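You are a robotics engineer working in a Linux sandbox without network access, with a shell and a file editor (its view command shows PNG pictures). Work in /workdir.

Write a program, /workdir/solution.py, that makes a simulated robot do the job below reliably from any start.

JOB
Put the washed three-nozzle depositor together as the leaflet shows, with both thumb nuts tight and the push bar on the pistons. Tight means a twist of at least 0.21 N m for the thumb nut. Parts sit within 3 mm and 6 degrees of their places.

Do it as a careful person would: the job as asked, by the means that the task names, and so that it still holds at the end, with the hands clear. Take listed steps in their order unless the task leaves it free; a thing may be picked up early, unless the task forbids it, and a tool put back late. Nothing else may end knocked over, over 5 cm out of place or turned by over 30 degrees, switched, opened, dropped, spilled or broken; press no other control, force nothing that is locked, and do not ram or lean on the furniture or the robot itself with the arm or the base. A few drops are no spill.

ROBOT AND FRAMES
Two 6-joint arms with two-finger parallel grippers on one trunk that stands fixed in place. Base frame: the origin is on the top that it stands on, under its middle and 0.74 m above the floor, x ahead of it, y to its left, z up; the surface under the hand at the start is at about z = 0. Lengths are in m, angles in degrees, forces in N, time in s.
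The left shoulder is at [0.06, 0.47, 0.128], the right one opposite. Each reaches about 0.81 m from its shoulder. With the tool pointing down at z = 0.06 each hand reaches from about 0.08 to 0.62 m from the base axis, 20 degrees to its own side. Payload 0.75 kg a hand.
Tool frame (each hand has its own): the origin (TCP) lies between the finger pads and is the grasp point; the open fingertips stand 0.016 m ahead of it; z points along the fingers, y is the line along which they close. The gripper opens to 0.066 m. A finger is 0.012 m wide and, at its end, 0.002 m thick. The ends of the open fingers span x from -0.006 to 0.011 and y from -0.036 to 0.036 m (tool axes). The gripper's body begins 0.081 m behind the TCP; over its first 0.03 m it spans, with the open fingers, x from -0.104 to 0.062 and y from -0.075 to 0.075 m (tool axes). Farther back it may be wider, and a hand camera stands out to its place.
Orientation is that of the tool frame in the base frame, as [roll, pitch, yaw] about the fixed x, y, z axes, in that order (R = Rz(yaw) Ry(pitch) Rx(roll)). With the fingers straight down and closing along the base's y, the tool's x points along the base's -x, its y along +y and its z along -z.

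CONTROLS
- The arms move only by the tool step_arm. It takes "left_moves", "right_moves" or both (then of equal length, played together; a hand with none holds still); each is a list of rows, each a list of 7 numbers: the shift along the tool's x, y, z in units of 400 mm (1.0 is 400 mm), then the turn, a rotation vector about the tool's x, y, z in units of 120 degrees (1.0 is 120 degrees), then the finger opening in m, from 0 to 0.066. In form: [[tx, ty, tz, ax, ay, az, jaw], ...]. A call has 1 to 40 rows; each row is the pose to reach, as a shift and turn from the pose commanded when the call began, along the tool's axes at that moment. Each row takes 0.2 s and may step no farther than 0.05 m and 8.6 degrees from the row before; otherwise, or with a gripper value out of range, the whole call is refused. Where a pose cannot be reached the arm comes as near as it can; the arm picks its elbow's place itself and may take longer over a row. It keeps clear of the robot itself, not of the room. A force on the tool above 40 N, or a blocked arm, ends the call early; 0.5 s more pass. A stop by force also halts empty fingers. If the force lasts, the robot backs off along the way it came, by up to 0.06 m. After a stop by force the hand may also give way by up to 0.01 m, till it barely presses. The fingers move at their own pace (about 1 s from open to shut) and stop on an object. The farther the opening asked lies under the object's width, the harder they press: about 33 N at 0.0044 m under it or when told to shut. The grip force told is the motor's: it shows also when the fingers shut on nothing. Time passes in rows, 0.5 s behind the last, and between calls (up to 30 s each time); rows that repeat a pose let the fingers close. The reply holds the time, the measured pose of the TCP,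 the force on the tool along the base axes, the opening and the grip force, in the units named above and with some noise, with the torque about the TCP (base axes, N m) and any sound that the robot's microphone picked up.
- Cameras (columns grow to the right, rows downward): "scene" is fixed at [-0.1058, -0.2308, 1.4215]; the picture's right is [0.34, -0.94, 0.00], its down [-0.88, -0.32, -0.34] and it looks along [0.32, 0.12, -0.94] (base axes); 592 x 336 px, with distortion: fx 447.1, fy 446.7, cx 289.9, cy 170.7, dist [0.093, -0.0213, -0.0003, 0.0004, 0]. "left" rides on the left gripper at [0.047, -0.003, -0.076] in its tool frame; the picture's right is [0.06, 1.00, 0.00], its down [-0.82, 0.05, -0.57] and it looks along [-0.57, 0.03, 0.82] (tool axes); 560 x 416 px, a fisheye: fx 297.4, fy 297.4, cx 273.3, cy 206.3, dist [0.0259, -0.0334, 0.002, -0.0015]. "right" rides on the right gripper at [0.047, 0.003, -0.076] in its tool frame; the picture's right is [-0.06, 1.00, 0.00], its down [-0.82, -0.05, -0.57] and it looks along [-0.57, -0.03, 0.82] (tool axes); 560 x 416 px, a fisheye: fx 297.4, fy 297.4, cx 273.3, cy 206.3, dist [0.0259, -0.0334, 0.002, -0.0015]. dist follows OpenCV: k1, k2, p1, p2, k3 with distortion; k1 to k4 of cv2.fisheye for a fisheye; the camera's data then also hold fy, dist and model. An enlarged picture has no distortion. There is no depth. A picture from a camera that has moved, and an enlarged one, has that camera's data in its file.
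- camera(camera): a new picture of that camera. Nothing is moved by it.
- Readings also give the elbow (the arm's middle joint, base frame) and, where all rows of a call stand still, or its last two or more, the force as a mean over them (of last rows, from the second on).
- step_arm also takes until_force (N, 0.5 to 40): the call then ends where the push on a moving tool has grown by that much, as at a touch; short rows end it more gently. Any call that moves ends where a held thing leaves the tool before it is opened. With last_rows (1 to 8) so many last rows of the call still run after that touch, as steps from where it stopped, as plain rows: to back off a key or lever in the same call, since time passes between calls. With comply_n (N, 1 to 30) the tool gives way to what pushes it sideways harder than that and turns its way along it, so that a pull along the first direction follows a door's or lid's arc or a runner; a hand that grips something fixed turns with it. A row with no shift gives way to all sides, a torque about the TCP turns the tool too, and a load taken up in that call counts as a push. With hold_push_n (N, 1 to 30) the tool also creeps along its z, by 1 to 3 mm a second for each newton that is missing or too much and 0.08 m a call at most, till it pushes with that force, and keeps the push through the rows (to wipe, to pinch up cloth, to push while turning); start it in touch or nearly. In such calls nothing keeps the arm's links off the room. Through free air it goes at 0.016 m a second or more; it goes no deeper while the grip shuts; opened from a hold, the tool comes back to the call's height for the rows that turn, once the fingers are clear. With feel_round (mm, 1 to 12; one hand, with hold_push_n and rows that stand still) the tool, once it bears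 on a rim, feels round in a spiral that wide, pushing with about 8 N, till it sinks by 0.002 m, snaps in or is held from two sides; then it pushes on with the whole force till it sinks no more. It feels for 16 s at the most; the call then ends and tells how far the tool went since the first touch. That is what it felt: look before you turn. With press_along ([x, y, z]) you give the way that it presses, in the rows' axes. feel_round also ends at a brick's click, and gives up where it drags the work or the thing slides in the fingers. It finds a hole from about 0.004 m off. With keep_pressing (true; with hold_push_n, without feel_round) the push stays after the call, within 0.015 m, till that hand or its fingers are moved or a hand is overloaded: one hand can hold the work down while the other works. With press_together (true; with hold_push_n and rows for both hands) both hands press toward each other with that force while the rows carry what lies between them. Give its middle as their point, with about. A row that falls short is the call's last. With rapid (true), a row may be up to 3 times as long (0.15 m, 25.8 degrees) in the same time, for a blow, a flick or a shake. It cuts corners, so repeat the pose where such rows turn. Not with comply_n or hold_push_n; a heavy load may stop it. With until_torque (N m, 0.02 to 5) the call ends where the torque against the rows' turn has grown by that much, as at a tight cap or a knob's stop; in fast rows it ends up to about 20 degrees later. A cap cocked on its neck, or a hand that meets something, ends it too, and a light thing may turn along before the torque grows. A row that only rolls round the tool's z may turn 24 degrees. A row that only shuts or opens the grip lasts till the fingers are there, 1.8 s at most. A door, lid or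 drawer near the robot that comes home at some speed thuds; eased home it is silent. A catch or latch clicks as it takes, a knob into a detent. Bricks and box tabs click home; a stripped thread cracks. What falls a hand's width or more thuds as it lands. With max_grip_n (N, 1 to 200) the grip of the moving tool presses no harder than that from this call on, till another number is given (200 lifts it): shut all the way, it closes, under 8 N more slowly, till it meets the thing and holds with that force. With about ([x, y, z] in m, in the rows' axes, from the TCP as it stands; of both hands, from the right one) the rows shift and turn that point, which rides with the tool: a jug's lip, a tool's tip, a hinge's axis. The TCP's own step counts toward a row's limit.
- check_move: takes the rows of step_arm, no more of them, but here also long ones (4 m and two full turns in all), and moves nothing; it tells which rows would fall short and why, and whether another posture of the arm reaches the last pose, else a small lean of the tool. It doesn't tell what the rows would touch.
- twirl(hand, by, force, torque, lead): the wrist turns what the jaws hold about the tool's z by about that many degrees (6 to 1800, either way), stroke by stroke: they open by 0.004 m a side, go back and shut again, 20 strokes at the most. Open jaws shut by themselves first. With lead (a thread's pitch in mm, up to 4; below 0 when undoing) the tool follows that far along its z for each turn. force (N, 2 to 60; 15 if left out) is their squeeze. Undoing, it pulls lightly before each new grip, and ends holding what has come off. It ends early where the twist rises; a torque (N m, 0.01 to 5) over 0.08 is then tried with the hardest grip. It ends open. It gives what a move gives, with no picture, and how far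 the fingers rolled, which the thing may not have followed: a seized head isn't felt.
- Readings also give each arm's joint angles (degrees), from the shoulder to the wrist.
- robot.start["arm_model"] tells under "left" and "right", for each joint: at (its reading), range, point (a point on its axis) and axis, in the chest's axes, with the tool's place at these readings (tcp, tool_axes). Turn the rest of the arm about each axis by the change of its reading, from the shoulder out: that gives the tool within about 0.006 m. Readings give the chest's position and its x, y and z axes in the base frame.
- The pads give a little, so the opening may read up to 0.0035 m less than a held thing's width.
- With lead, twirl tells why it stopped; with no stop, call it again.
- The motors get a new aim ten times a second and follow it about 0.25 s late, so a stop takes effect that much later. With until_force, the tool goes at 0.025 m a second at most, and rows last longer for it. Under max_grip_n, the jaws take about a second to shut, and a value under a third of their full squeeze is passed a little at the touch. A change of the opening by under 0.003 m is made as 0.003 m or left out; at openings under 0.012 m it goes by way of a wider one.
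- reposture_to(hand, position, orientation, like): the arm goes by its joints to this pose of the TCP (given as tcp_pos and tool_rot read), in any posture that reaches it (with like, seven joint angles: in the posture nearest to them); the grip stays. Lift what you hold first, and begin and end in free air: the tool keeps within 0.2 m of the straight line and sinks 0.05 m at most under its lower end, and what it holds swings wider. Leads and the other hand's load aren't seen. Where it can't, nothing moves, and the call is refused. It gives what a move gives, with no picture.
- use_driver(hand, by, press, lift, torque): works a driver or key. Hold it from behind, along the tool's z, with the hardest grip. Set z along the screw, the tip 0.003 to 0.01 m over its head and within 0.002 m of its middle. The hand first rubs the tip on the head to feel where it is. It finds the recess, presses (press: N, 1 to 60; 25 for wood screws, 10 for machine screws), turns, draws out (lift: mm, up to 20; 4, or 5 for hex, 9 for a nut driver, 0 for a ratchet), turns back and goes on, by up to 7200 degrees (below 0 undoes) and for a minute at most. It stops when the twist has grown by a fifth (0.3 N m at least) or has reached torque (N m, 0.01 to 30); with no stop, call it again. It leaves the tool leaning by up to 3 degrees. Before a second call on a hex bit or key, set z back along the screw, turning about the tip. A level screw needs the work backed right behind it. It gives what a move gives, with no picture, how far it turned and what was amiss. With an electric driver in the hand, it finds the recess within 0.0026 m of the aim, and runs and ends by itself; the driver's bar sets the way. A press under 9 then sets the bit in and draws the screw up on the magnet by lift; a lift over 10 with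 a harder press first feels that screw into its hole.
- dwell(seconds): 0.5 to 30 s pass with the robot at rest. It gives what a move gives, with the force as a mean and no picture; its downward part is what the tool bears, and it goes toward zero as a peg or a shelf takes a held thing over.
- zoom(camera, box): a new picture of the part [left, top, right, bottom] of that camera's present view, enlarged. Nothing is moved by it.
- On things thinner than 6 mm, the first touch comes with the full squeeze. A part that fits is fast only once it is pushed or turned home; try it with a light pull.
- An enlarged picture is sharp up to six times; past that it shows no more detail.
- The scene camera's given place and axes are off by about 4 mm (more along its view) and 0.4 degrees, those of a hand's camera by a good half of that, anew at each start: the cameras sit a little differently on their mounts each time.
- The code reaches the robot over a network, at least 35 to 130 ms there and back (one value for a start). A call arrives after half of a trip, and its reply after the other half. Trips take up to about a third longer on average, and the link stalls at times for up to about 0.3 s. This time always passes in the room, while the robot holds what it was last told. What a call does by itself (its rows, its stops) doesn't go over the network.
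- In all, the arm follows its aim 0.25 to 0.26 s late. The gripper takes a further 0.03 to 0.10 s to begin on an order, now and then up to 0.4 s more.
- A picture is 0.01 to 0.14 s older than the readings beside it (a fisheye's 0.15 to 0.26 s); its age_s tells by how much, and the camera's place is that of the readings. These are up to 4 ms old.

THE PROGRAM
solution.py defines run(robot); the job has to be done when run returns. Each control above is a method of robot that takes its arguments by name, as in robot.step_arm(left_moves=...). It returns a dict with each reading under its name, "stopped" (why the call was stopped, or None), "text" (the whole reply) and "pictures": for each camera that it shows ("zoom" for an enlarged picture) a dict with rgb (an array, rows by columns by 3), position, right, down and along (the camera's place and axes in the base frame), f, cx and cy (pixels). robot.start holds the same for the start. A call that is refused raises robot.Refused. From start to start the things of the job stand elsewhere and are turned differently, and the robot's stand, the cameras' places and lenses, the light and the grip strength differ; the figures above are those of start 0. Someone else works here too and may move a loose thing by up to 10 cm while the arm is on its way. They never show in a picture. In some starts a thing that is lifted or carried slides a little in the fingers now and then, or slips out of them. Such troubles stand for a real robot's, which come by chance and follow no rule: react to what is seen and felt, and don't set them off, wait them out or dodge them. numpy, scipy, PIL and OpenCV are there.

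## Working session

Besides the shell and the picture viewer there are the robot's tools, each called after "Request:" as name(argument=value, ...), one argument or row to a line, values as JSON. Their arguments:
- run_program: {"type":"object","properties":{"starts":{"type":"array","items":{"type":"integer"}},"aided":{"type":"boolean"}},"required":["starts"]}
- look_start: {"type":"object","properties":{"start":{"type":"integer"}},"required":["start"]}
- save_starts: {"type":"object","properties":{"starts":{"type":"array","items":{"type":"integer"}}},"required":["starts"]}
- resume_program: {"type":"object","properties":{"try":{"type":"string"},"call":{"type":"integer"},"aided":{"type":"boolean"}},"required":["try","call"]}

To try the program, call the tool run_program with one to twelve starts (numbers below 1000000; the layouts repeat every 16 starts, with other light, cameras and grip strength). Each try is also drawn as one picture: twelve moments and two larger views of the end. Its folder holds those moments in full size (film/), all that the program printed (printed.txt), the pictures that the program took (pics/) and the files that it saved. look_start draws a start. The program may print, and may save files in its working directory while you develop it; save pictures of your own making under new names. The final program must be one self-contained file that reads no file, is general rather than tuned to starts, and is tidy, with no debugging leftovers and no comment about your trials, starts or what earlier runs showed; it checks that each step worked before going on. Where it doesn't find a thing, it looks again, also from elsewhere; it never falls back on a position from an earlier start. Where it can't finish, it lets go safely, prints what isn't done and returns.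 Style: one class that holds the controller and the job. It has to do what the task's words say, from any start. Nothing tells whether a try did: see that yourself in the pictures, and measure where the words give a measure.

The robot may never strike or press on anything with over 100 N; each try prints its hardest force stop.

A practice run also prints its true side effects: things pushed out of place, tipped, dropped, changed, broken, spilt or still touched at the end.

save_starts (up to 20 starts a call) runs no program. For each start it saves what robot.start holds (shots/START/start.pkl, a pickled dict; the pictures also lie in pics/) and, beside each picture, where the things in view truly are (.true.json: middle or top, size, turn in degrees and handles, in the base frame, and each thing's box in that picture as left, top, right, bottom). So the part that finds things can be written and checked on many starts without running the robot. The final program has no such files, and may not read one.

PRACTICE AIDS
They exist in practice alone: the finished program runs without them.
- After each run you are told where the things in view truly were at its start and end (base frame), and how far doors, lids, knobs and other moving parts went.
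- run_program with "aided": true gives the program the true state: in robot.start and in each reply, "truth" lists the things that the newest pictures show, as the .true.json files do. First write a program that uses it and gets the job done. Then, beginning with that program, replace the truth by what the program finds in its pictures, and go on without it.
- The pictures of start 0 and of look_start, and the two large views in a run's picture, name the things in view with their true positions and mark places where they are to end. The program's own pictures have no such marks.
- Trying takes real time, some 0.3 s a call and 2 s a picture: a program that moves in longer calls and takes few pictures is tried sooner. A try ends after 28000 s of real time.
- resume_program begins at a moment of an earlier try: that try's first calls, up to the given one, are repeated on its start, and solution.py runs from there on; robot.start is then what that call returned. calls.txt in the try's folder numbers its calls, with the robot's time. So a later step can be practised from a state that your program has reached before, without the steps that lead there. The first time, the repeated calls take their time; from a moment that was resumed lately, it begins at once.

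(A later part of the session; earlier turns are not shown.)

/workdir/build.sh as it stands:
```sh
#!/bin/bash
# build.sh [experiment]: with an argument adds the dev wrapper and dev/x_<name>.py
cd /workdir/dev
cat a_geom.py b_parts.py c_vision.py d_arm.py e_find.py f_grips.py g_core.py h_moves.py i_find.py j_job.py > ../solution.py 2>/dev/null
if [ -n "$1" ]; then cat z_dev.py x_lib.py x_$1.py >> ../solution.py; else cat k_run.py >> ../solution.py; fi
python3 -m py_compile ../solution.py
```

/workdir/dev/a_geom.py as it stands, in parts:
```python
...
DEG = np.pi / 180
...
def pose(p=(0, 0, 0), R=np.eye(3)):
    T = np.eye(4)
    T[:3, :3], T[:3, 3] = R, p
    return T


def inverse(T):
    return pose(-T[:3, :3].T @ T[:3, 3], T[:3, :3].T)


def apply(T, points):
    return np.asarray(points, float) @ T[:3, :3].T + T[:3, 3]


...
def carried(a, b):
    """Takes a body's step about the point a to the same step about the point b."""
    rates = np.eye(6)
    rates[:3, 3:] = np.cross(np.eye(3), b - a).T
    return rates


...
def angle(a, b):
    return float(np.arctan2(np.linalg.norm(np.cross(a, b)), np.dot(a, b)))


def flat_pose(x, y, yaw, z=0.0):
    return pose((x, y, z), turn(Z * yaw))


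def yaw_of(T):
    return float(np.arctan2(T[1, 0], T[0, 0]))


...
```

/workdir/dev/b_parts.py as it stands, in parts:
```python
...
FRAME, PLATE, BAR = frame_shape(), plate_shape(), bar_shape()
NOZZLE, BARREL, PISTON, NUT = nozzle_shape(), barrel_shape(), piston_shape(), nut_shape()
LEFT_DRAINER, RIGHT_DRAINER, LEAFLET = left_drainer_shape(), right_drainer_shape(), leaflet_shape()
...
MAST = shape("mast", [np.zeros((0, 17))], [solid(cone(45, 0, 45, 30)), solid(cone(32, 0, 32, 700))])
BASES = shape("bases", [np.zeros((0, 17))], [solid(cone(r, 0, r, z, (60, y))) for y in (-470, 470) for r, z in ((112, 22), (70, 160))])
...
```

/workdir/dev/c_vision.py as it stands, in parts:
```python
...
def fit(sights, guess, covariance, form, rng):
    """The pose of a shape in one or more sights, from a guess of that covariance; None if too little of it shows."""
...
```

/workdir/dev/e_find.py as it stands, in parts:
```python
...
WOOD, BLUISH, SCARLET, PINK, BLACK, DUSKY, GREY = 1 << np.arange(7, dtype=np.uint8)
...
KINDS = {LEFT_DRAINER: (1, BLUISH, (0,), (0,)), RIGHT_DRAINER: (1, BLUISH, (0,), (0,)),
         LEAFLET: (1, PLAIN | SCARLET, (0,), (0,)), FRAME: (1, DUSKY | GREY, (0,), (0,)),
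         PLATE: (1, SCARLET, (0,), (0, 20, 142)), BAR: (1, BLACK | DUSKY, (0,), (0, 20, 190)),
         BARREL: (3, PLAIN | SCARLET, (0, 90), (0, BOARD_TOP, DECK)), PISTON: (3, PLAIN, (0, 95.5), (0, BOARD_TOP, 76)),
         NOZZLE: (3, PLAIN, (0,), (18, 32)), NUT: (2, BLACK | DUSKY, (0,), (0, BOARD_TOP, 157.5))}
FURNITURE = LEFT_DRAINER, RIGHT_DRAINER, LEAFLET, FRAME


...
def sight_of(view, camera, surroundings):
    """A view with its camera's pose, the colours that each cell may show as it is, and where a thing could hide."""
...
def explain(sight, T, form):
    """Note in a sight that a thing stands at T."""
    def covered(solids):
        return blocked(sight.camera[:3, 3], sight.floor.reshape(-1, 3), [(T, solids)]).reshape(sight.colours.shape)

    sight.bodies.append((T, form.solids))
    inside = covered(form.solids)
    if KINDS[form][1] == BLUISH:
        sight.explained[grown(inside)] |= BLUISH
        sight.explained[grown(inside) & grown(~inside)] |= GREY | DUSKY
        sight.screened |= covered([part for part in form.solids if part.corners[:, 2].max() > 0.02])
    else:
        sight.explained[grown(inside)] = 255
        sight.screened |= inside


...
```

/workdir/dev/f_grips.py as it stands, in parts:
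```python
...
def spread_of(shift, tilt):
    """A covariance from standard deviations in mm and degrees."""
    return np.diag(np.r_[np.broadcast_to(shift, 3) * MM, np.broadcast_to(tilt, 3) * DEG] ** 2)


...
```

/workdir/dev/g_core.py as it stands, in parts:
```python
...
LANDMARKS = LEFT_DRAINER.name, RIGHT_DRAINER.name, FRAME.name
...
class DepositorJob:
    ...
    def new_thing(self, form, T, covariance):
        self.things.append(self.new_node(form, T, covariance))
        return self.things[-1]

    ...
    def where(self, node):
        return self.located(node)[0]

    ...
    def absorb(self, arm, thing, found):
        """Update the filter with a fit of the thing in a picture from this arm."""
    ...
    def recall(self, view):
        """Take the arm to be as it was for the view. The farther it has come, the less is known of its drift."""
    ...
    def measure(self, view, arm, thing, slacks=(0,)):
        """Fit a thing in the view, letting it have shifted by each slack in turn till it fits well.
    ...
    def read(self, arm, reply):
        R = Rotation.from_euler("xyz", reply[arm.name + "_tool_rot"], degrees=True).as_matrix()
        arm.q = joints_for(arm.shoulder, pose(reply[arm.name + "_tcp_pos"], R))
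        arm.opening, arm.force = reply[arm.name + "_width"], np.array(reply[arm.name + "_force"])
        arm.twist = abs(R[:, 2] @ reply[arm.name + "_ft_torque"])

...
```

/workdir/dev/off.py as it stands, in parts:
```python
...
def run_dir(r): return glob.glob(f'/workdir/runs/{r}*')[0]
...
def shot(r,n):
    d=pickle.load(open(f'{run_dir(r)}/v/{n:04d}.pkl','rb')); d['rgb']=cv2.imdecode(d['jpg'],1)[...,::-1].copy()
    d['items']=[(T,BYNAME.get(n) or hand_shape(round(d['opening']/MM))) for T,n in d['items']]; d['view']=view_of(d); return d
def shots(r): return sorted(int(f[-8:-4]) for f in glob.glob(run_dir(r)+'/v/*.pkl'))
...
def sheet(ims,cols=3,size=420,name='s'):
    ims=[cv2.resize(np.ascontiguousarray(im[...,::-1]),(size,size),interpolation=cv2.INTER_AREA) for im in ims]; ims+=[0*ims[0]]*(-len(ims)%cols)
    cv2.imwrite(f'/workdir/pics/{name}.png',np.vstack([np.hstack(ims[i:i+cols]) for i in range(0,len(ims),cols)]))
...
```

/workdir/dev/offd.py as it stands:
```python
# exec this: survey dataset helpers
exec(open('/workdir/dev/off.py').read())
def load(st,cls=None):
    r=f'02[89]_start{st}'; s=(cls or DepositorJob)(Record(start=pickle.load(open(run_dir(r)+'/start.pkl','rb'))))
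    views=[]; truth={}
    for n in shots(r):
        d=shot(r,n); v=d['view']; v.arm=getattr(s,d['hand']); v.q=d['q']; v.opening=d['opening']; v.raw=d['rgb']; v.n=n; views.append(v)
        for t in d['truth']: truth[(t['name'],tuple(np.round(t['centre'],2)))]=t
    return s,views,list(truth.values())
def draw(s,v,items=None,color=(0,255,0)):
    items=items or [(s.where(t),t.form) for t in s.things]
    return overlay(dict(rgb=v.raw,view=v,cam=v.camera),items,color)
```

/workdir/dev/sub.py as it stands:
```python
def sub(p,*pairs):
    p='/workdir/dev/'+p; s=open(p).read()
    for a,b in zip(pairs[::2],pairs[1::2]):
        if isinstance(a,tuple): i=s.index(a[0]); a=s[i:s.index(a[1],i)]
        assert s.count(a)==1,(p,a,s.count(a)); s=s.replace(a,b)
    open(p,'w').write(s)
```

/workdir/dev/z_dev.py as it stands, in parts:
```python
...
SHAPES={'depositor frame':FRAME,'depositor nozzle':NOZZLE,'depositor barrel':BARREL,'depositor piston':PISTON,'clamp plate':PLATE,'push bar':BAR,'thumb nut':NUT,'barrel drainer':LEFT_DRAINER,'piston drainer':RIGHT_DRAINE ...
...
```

```bash
cd /workdir && cat >> dev/e_find.py <<'EOF'


def search(form, sights, rng):
    """Where a shape may stand, likeliest first: found by its colours, then fitted and judged by its edges."""
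    found = []
    for each in colour_search(form, sights, rng, 8 if form in DRAINERS else 4):
        if form in DRAINERS:
            each.sights, slack = each.sights[:1], spread_of(12, 3)
        else:
            each.sights, slack = each.sights[:5], spread_of(3, 10) if each.free else spread_of((3, 3, 0.5), (0.2, 0.2, 4))
        to_origin = carried(apply(each.pose, Z * form.height / 2), each.pose[:3, 3])
        each.fit = fit(each.sights, each.pose, to_origin @ slack @ to_origin.T, form, rng)
        if each.fit:
            each.merit = each.fit.support + 0.2 * each.fill - 0.04 * each.free
            found.append(each)
    return sorted(found, key=lambda each: -each.merit)
EOF
python3 - <<'EOF'
exec(open('/workdir/dev/sub.py').read())
sub('e_find.py','FURNITURE = LEFT_DRAINER, RIGHT_DRAINER, LEAFLET, FRAME\n','DRAINERS = LEFT_DRAINER, RIGHT_DRAINER\nFURNITURE = DRAINERS + (LEAFLET, FRAME)\nPARTS = PLATE, BAR, BARREL, PISTON, NOZZLE, NUT\n',
'if KINDS[form][1] == BLUISH:','if form in DRAINERS:')
EOF
cat >> dev/i_find.py <<'EOF'

    def sight(self, view):
        """What a view shows that isn't known yet, once the landmarks in it have told where its camera was."""
        arm = view.arm
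        self.recall(view)
        for thing in [thing for thing in self.things if thing.form.name in LANDMARKS] + [arm.hand]:
            self.measure(view, arm, thing)
        sight = sight_of(view, self.where(arm.camera), [(self.where(arm), arm.hand.form.solids), (np.eye(4), MAST.solids + BASES.solids)])
        for thing in self.things:
            explain(sight, self.where(thing), thing.form)
        return sight

    def missing(self, form):
        return KINDS[form][0] - sum(thing.form is form for thing in self.things)

    def study(self, views):
        """Search the views for whatever is missing, large things first."""
        for forms in (DRAINERS, (LEAFLET, FRAME), PARTS):
            wanted = [form for form in forms for _ in range(self.missing(form))]
            sights = [self.sight(view) for view in views] if wanted else []
            for form in wanted:
                found = search(form, sights, self.rng)
                self.report(form, found)
                if found:
                    self.adopt(form, found[0])
                    for sight in sights:
                        explain(sight, found[0].fit.pose, form)

    def adopt(self, form, found):
        T = found.fit.pose
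        if form in DRAINERS:
            view = found.sights[0].view
            self.recall(view)
            found.fit.seen_at = self.where(view.arm.camera) @ inverse(found.sights[0].camera) @ found.fit.seen_at
            self.absorb(view.arm, self.new_thing(form, found.pose, spread_of((20, 20, 0.1), (0.03, 0.03, 5))), found.fit)
        elif form in FURNITURE:
            self.new_thing(form, flat_pose(*T[:2, 3], yaw_of(T)), spread_of((2, 2, 0.1), (0.03, 0.03, 1)))
        else:
            self.new_thing(form, T, spread_of(2, 4) if found.free else spread_of((1.5, 1.5, 0.5), (0.2, 0.2, 1.5)))
EOF
cat > dev/det.py <<'EOF'
# python3 dev/det.py starts... : run the detector on the survey dataset
exec(open('/workdir/dev/offd.py').read())
import time
verbose='-v' in sys.argv
class D(DepositorJob):
    def report(s,form,found):
        ts=[t for t in s.tr if t['name'] in SHAPES and SHAPES[t['name']] is form]
        def err(c):
            T=c.fit.pose; m=apply(T,Z*form.height/2)
            if not ts: return 'no truth',0
            t=min(ts,key=lambda t:np.linalg.norm(m-t['centre'])); e=m-t['centre']
            near=min([o for o in s.things if o.form in DRAINERS],key=lambda o:np.linalg.norm(s.where(o)[:2,3]-m[:2]),default=None)
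            if near and form not in DRAINERS:
                tn=[t for t in s.tr if SHAPES.get(t['name']) is near.form][0]; N=s.where(near)
                e=apply(flat_pose(*tn['centre'][:2],tn['yaw']*DEG)@inverse(N),m)-t['centre']
            tilt=angle(T[:3,2],Z)/DEG; tt=t['tilt']
            if form in (BARREL,PLATE,BAR): tilt,tt=min(tilt,180-tilt),min(tt,180-tt)
            bad=np.linalg.norm(e)>(0.006 if form not in FURNITURE else 0.04 if form in DRAINERS else .012) or abs(tilt-tt)>6 or (not form.round and abs((yaw_of(T)/DEG-t['yaw']+90*(1+(form in DRAINERS)))%(180*(1+(form in DRAINERS)))-90*(1+(form in DRAINERS)))>7)
            return f"{'BAD' if bad else 'ok '} e{np.round(e*1e3).astype(int)} tilt {tilt:.0f}/{tt:.0f} {'free' if c.free else 'flat'} sup {c.fit.support:.2f} fill {c.fill:.2f} area {c.area:.0f} n{len(c.sights)} merit {c.merit:.2f}",bad
        if not found: print(s.st,form.name,'NONE'); return
        es=[err(c) for c in found]
        STAT.extend((form.name,s.st,k,e[1],c.fit.support,c.fill,c.area,c.free) for k,(e,c) in enumerate(zip(es,found)))
        if verbose or es[0][1]:
            print(s.st,form.name,es[0][0],np.round(apply(found[0].fit.pose,Z*form.height/2)*1e3))
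            for e in es[1:4] if es[0][1] else [e for e in es[1:] if e[1]][:1]: print('        ',e[0])
STAT=[]
for st in [int(a) for a in sys.argv[1:] if a!='-v']:
    s,V,s_tr=load(st,D); s.tr=s_tr; s.st=st; t0=time.time()
    s.study(V); print(st,'time %.0f'%(time.time()-t0),flush=True)
    ims=[]
    for v in V: s.recall(v); v.camera=s.where(v.arm.camera); ims.append(draw(s,v))
    sheet(ims,4,450,f'det{st}')
    pickle.dump([r for r in STAT if r[1]==st],open(f'/tmp/stat{st}.pkl','wb'))
EOF
./build.sh survey; python3 dev/det.py -v 29
```

```text
29 barrel drainer ok  e[ 4  8 -2] tilt 2/0 flat sup 0.71 fill 0.97 area 365579 n1 merit 0.91 [344. 308.  22.]
         BAD e[ 1 11 -3] tilt 3/0 flat sup 0.69 fill 0.97 area 379693 n1 merit 0.88
29 piston drainer BAD e[ 4  1 -2] tilt 1/0 flat sup 0.81 fill 0.97 area 275915 n1 merit 1.01 [ 344. -249.    8.]
         ok  e[ 5  3 -3] tilt 2/0 flat sup 0.58 fill 0.98 area 279951 n1 merit 0.78
         BAD e[ 9 12 17] tilt 4/0 flat sup 0.36 fill 0.83 area 232292 n1 merit 0.53
         BAD e[-2 13 26] tilt 0/0 flat sup 0.15 fill 0.81 area 231522 n1 merit 0.31
29 leaflet ok  e[0 0 2] tilt 0/0 flat sup 0.75 fill 0.95 area 168803 n5 merit 0.94 [616.  24. 135.]
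         BAD e[-654 -461    0] tilt 0/0 flat sup 0.41 fill 0.94 area 97803 n5 merit 0.60
29 frame ok  e[ 2 -1 -2] tilt 0/0 flat sup 0.47 fill 0.76 area 151811 n5 merit 0.62 [340.  47.  84.]
         BAD e[204  27   0] tilt 0/0 flat sup 0.29 fill 0.55 area 35482 n5 merit 0.40
29 clamp plate BAD e[144   0   0] tilt 0/0 flat sup 0.71 fill 0.99 area 74285 n4 merit 0.90 [ 267. -252.   24.]
         BAD e[144   0   0] tilt 0/0 flat sup 0.70 fill 1.00 area 74741 n4 merit 0.90
         BAD e[144   0   0] tilt 0/0 free sup 0.67 fill 0.97 area 71248 n4 merit 0.83
         BAD e[144   0   0] tilt 2/0 free sup 0.62 fill 0.86 area 53683 n4 merit 0.75
29 push bar BAD e[-8  0 -1] tilt 0/0 flat sup 0.55 fill 0.88 area 34176 n5 merit 0.72 [ 343. -252.   27.]
         BAD e[-8  0 -1] tilt 0/0 flat sup 0.55 fill 0.86 area 33991 n5 merit 0.72
         BAD e[-8  0  1] tilt 38/0 free sup 0.55 fill 0.85 area 33341 n5 merit 0.68
         BAD e[-8  0 -1] tilt 3/0 free sup 0.54 fill 0.81 area 32488 n5 merit 0.66
29 barrel ok  e[ 0 -1  0] tilt 90/90 flat sup 0.55 fill 0.86 area 28939 n5 merit 0.72 [324. 155.  20.]
         BAD e[ 2 19  0] tilt 90/90 flat sup 0.30 fill 0.80 area 24556 n5 merit 0.46
29 barrel ok  e[ 1 -1  0] tilt 0/0 flat sup 0.37 fill 0.77 area 7653 n4 merit 0.53 [445. 368.  48.]
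         BAD e[ 4  3 -7] tilt 0/0 flat sup 0.19 fill 0.76 area 7413 n5 merit 0.35
29 barrel ok  e[ 1  0 -1] tilt 0/0 flat sup 0.36 fill 0.54 area 5922 n2 merit 0.47 [235. 318.  47.]
         BAD e[-1  0 -8] tilt 0/0 flat sup 0.26 fill 0.50 area 5386 n3 merit 0.36
29 piston BAD e[-208   88    0] tilt 0/0 flat sup 0.49 fill 0.73 area 7729 n5 merit 0.63 [ 444. -296.   74.]
         BAD e[-357 -142  -43] tilt 96/45 flat sup 0.24 fill 0.85 area 4948 n4 merit 0.41
         BAD e[-305 -139   11] tilt 0/45 flat sup 0.21 fill 0.58 area 4397 n3 merit 0.32
         BAD e[-186  421   -1] tilt 96/51 free sup 0.18 fill 0.92 area 8722 n5 merit 0.32
29 piston BAD e[-180  368  -40] tilt 96/51 flat sup 0.20 fill 0.86 area 3990 n4 merit 0.38 [324. 240.  12.]
         BAD e[-174  411  -40] tilt 96/51 flat sup 0.16 fill 0.86 area 5588 n5 merit 0.33
         BAD e[-307 -139   11] tilt 0/45 flat sup 0.22 fill 0.57 area 4533 n3 merit 0.33
         BAD e[-178  420  -11] tilt 106/51 free sup 0.19 fill 0.92 area 8115 n5 merit 0.33
29 piston BAD e[-332 -245   -3] tilt 53/51 free sup 0.45 fill 0.77 area 4330 n4 merit 0.57 [ 507. -130.   49.]
         BAD e[-342 -253  -40] tilt 95/51 flat sup 0.22 fill 0.69 area 4466 n4 merit 0.36
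         BAD e[-170  486   22] tilt 0/51 flat sup 0.23 fill 0.63 area 2558 n2 merit 0.36
         BAD e[-302 -138   19] tilt 0/45 flat sup 0.22 fill 0.54 area 4355 n3 merit 0.33
29 nozzle ok  e[1 0 0] tilt 0/0 flat sup 0.53 fill 0.91 area 7082 n5 merit 0.72 [328. 238.  40.]
         BAD e[-115 -557  -11] tilt 166/0 free sup 0.52 fill 0.93 area 9689 n4 merit 0.67
29 nozzle ok  e[ 1 -1  0] tilt 0/0 flat sup 0.52 fill 0.99 area 6933 n2 merit 0.71 [328. 361.  40.]
         BAD e[-114 -554  -15] tilt 155/0 free sup 0.49 fill 0.93 area 9798 n4 merit 0.64
29 nozzle BAD e[-115 -557  -12] tilt 164/0 free sup 0.53 fill 0.95 area 9961 n4 merit 0.68 [ 466. -184.   28.]
         BAD e[-115 -557  -13] tilt 165/0 free sup 0.53 fill 0.95 area 9907 n4 merit 0.67
         BAD e[-117 -560  -12] tilt 167/0 free sup 0.50 fill 0.92 area 9636 n4 merit 0.64
         BAD e[-117 -554  -12] tilt 163/0 free sup 0.48 fill 0.90 area 9575 n4 merit 0.62
29 thumb nut BAD e[2 0 0] tilt 22/38 free sup 0.53 fill 0.78 area 4740 n4 merit 0.65 [462. 263.  11.]
         BAD e[ 1 -1 -3] tilt 0/38 flat sup 0.47 fill 0.82 area 4883 n4 merit 0.63
         BAD e[ 2 -1 -1] tilt 29/38 free sup 0.49 fill 0.83 area 4909 n4 merit 0.62
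         BAD e[ 0  2 -4] tilt 0/47 flat sup 0.45 fill 0.82 area 3499 n2 merit 0.61
29 thumb nut BAD e[ 0  1 -4] tilt 0/47 flat sup 0.45 fill 0.83 area 3562 n2 merit 0.62 [255. 409.   9.]
         BAD e[0 1 0] tilt 31/47 free sup 0.46 fill 0.77 area 3435 n2 merit 0.58
         BAD e[0 1 1] tilt 32/47 free sup 0.46 fill 0.78 area 3463 n2 merit 0.58
         BAD e[0 0 1] tilt 141/47 free sup 0.41 fill 0.85 area 3747 n2 merit 0.54
29 time 11
```

```bash
cd /workdir && cat > /tmp/a.py <<'EOF'
exec(open('/workdir/dev/off.py').read())
ims=[]
for r in ('027_start13','027_start15','026_start2'):
    n0=0
    for n in shots(r):
        d=pickle.load(open(f'{run_dir(r)}/v/{n:04d}.pkl','rb'))
        if d['f']<500: continue
        for T,name in d['items']:
            if name!='thumb nut': continue
            l=apply(inverse(d['cam']),apply(T,Z*.01)); p=l[:2]/l[2]*d['f']+(d['cx'],d['cy'])
            if 0<l[2]<.16 and (p>60).all() and (p<500).all() and n>n0+3 and (T[2,3]<.1 or d['held']=='thumb nut'):
                n0=n; h=int(.026*d['f']/l[2]); im=cv2.imdecode(d['jpg'],1)[...,::-1]
                c=cv2.getRectSubPix(np.ascontiguousarray(im),(2*h,2*h),tuple(map(float,p))); c=cv2.resize((255*(c/255)**.6).astype(np.uint8),(260,260),interpolation=cv2.INTER_CUBIC)
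                cv2.putText(c,f'{r[-2:]} {n}',(4,16),0,.5,(255,255,0),1); ims.append(c)
print(len(ims)); sheet(ims[:28],7,260)
EOF
python3 /tmp/a.py
```

```text
15
```

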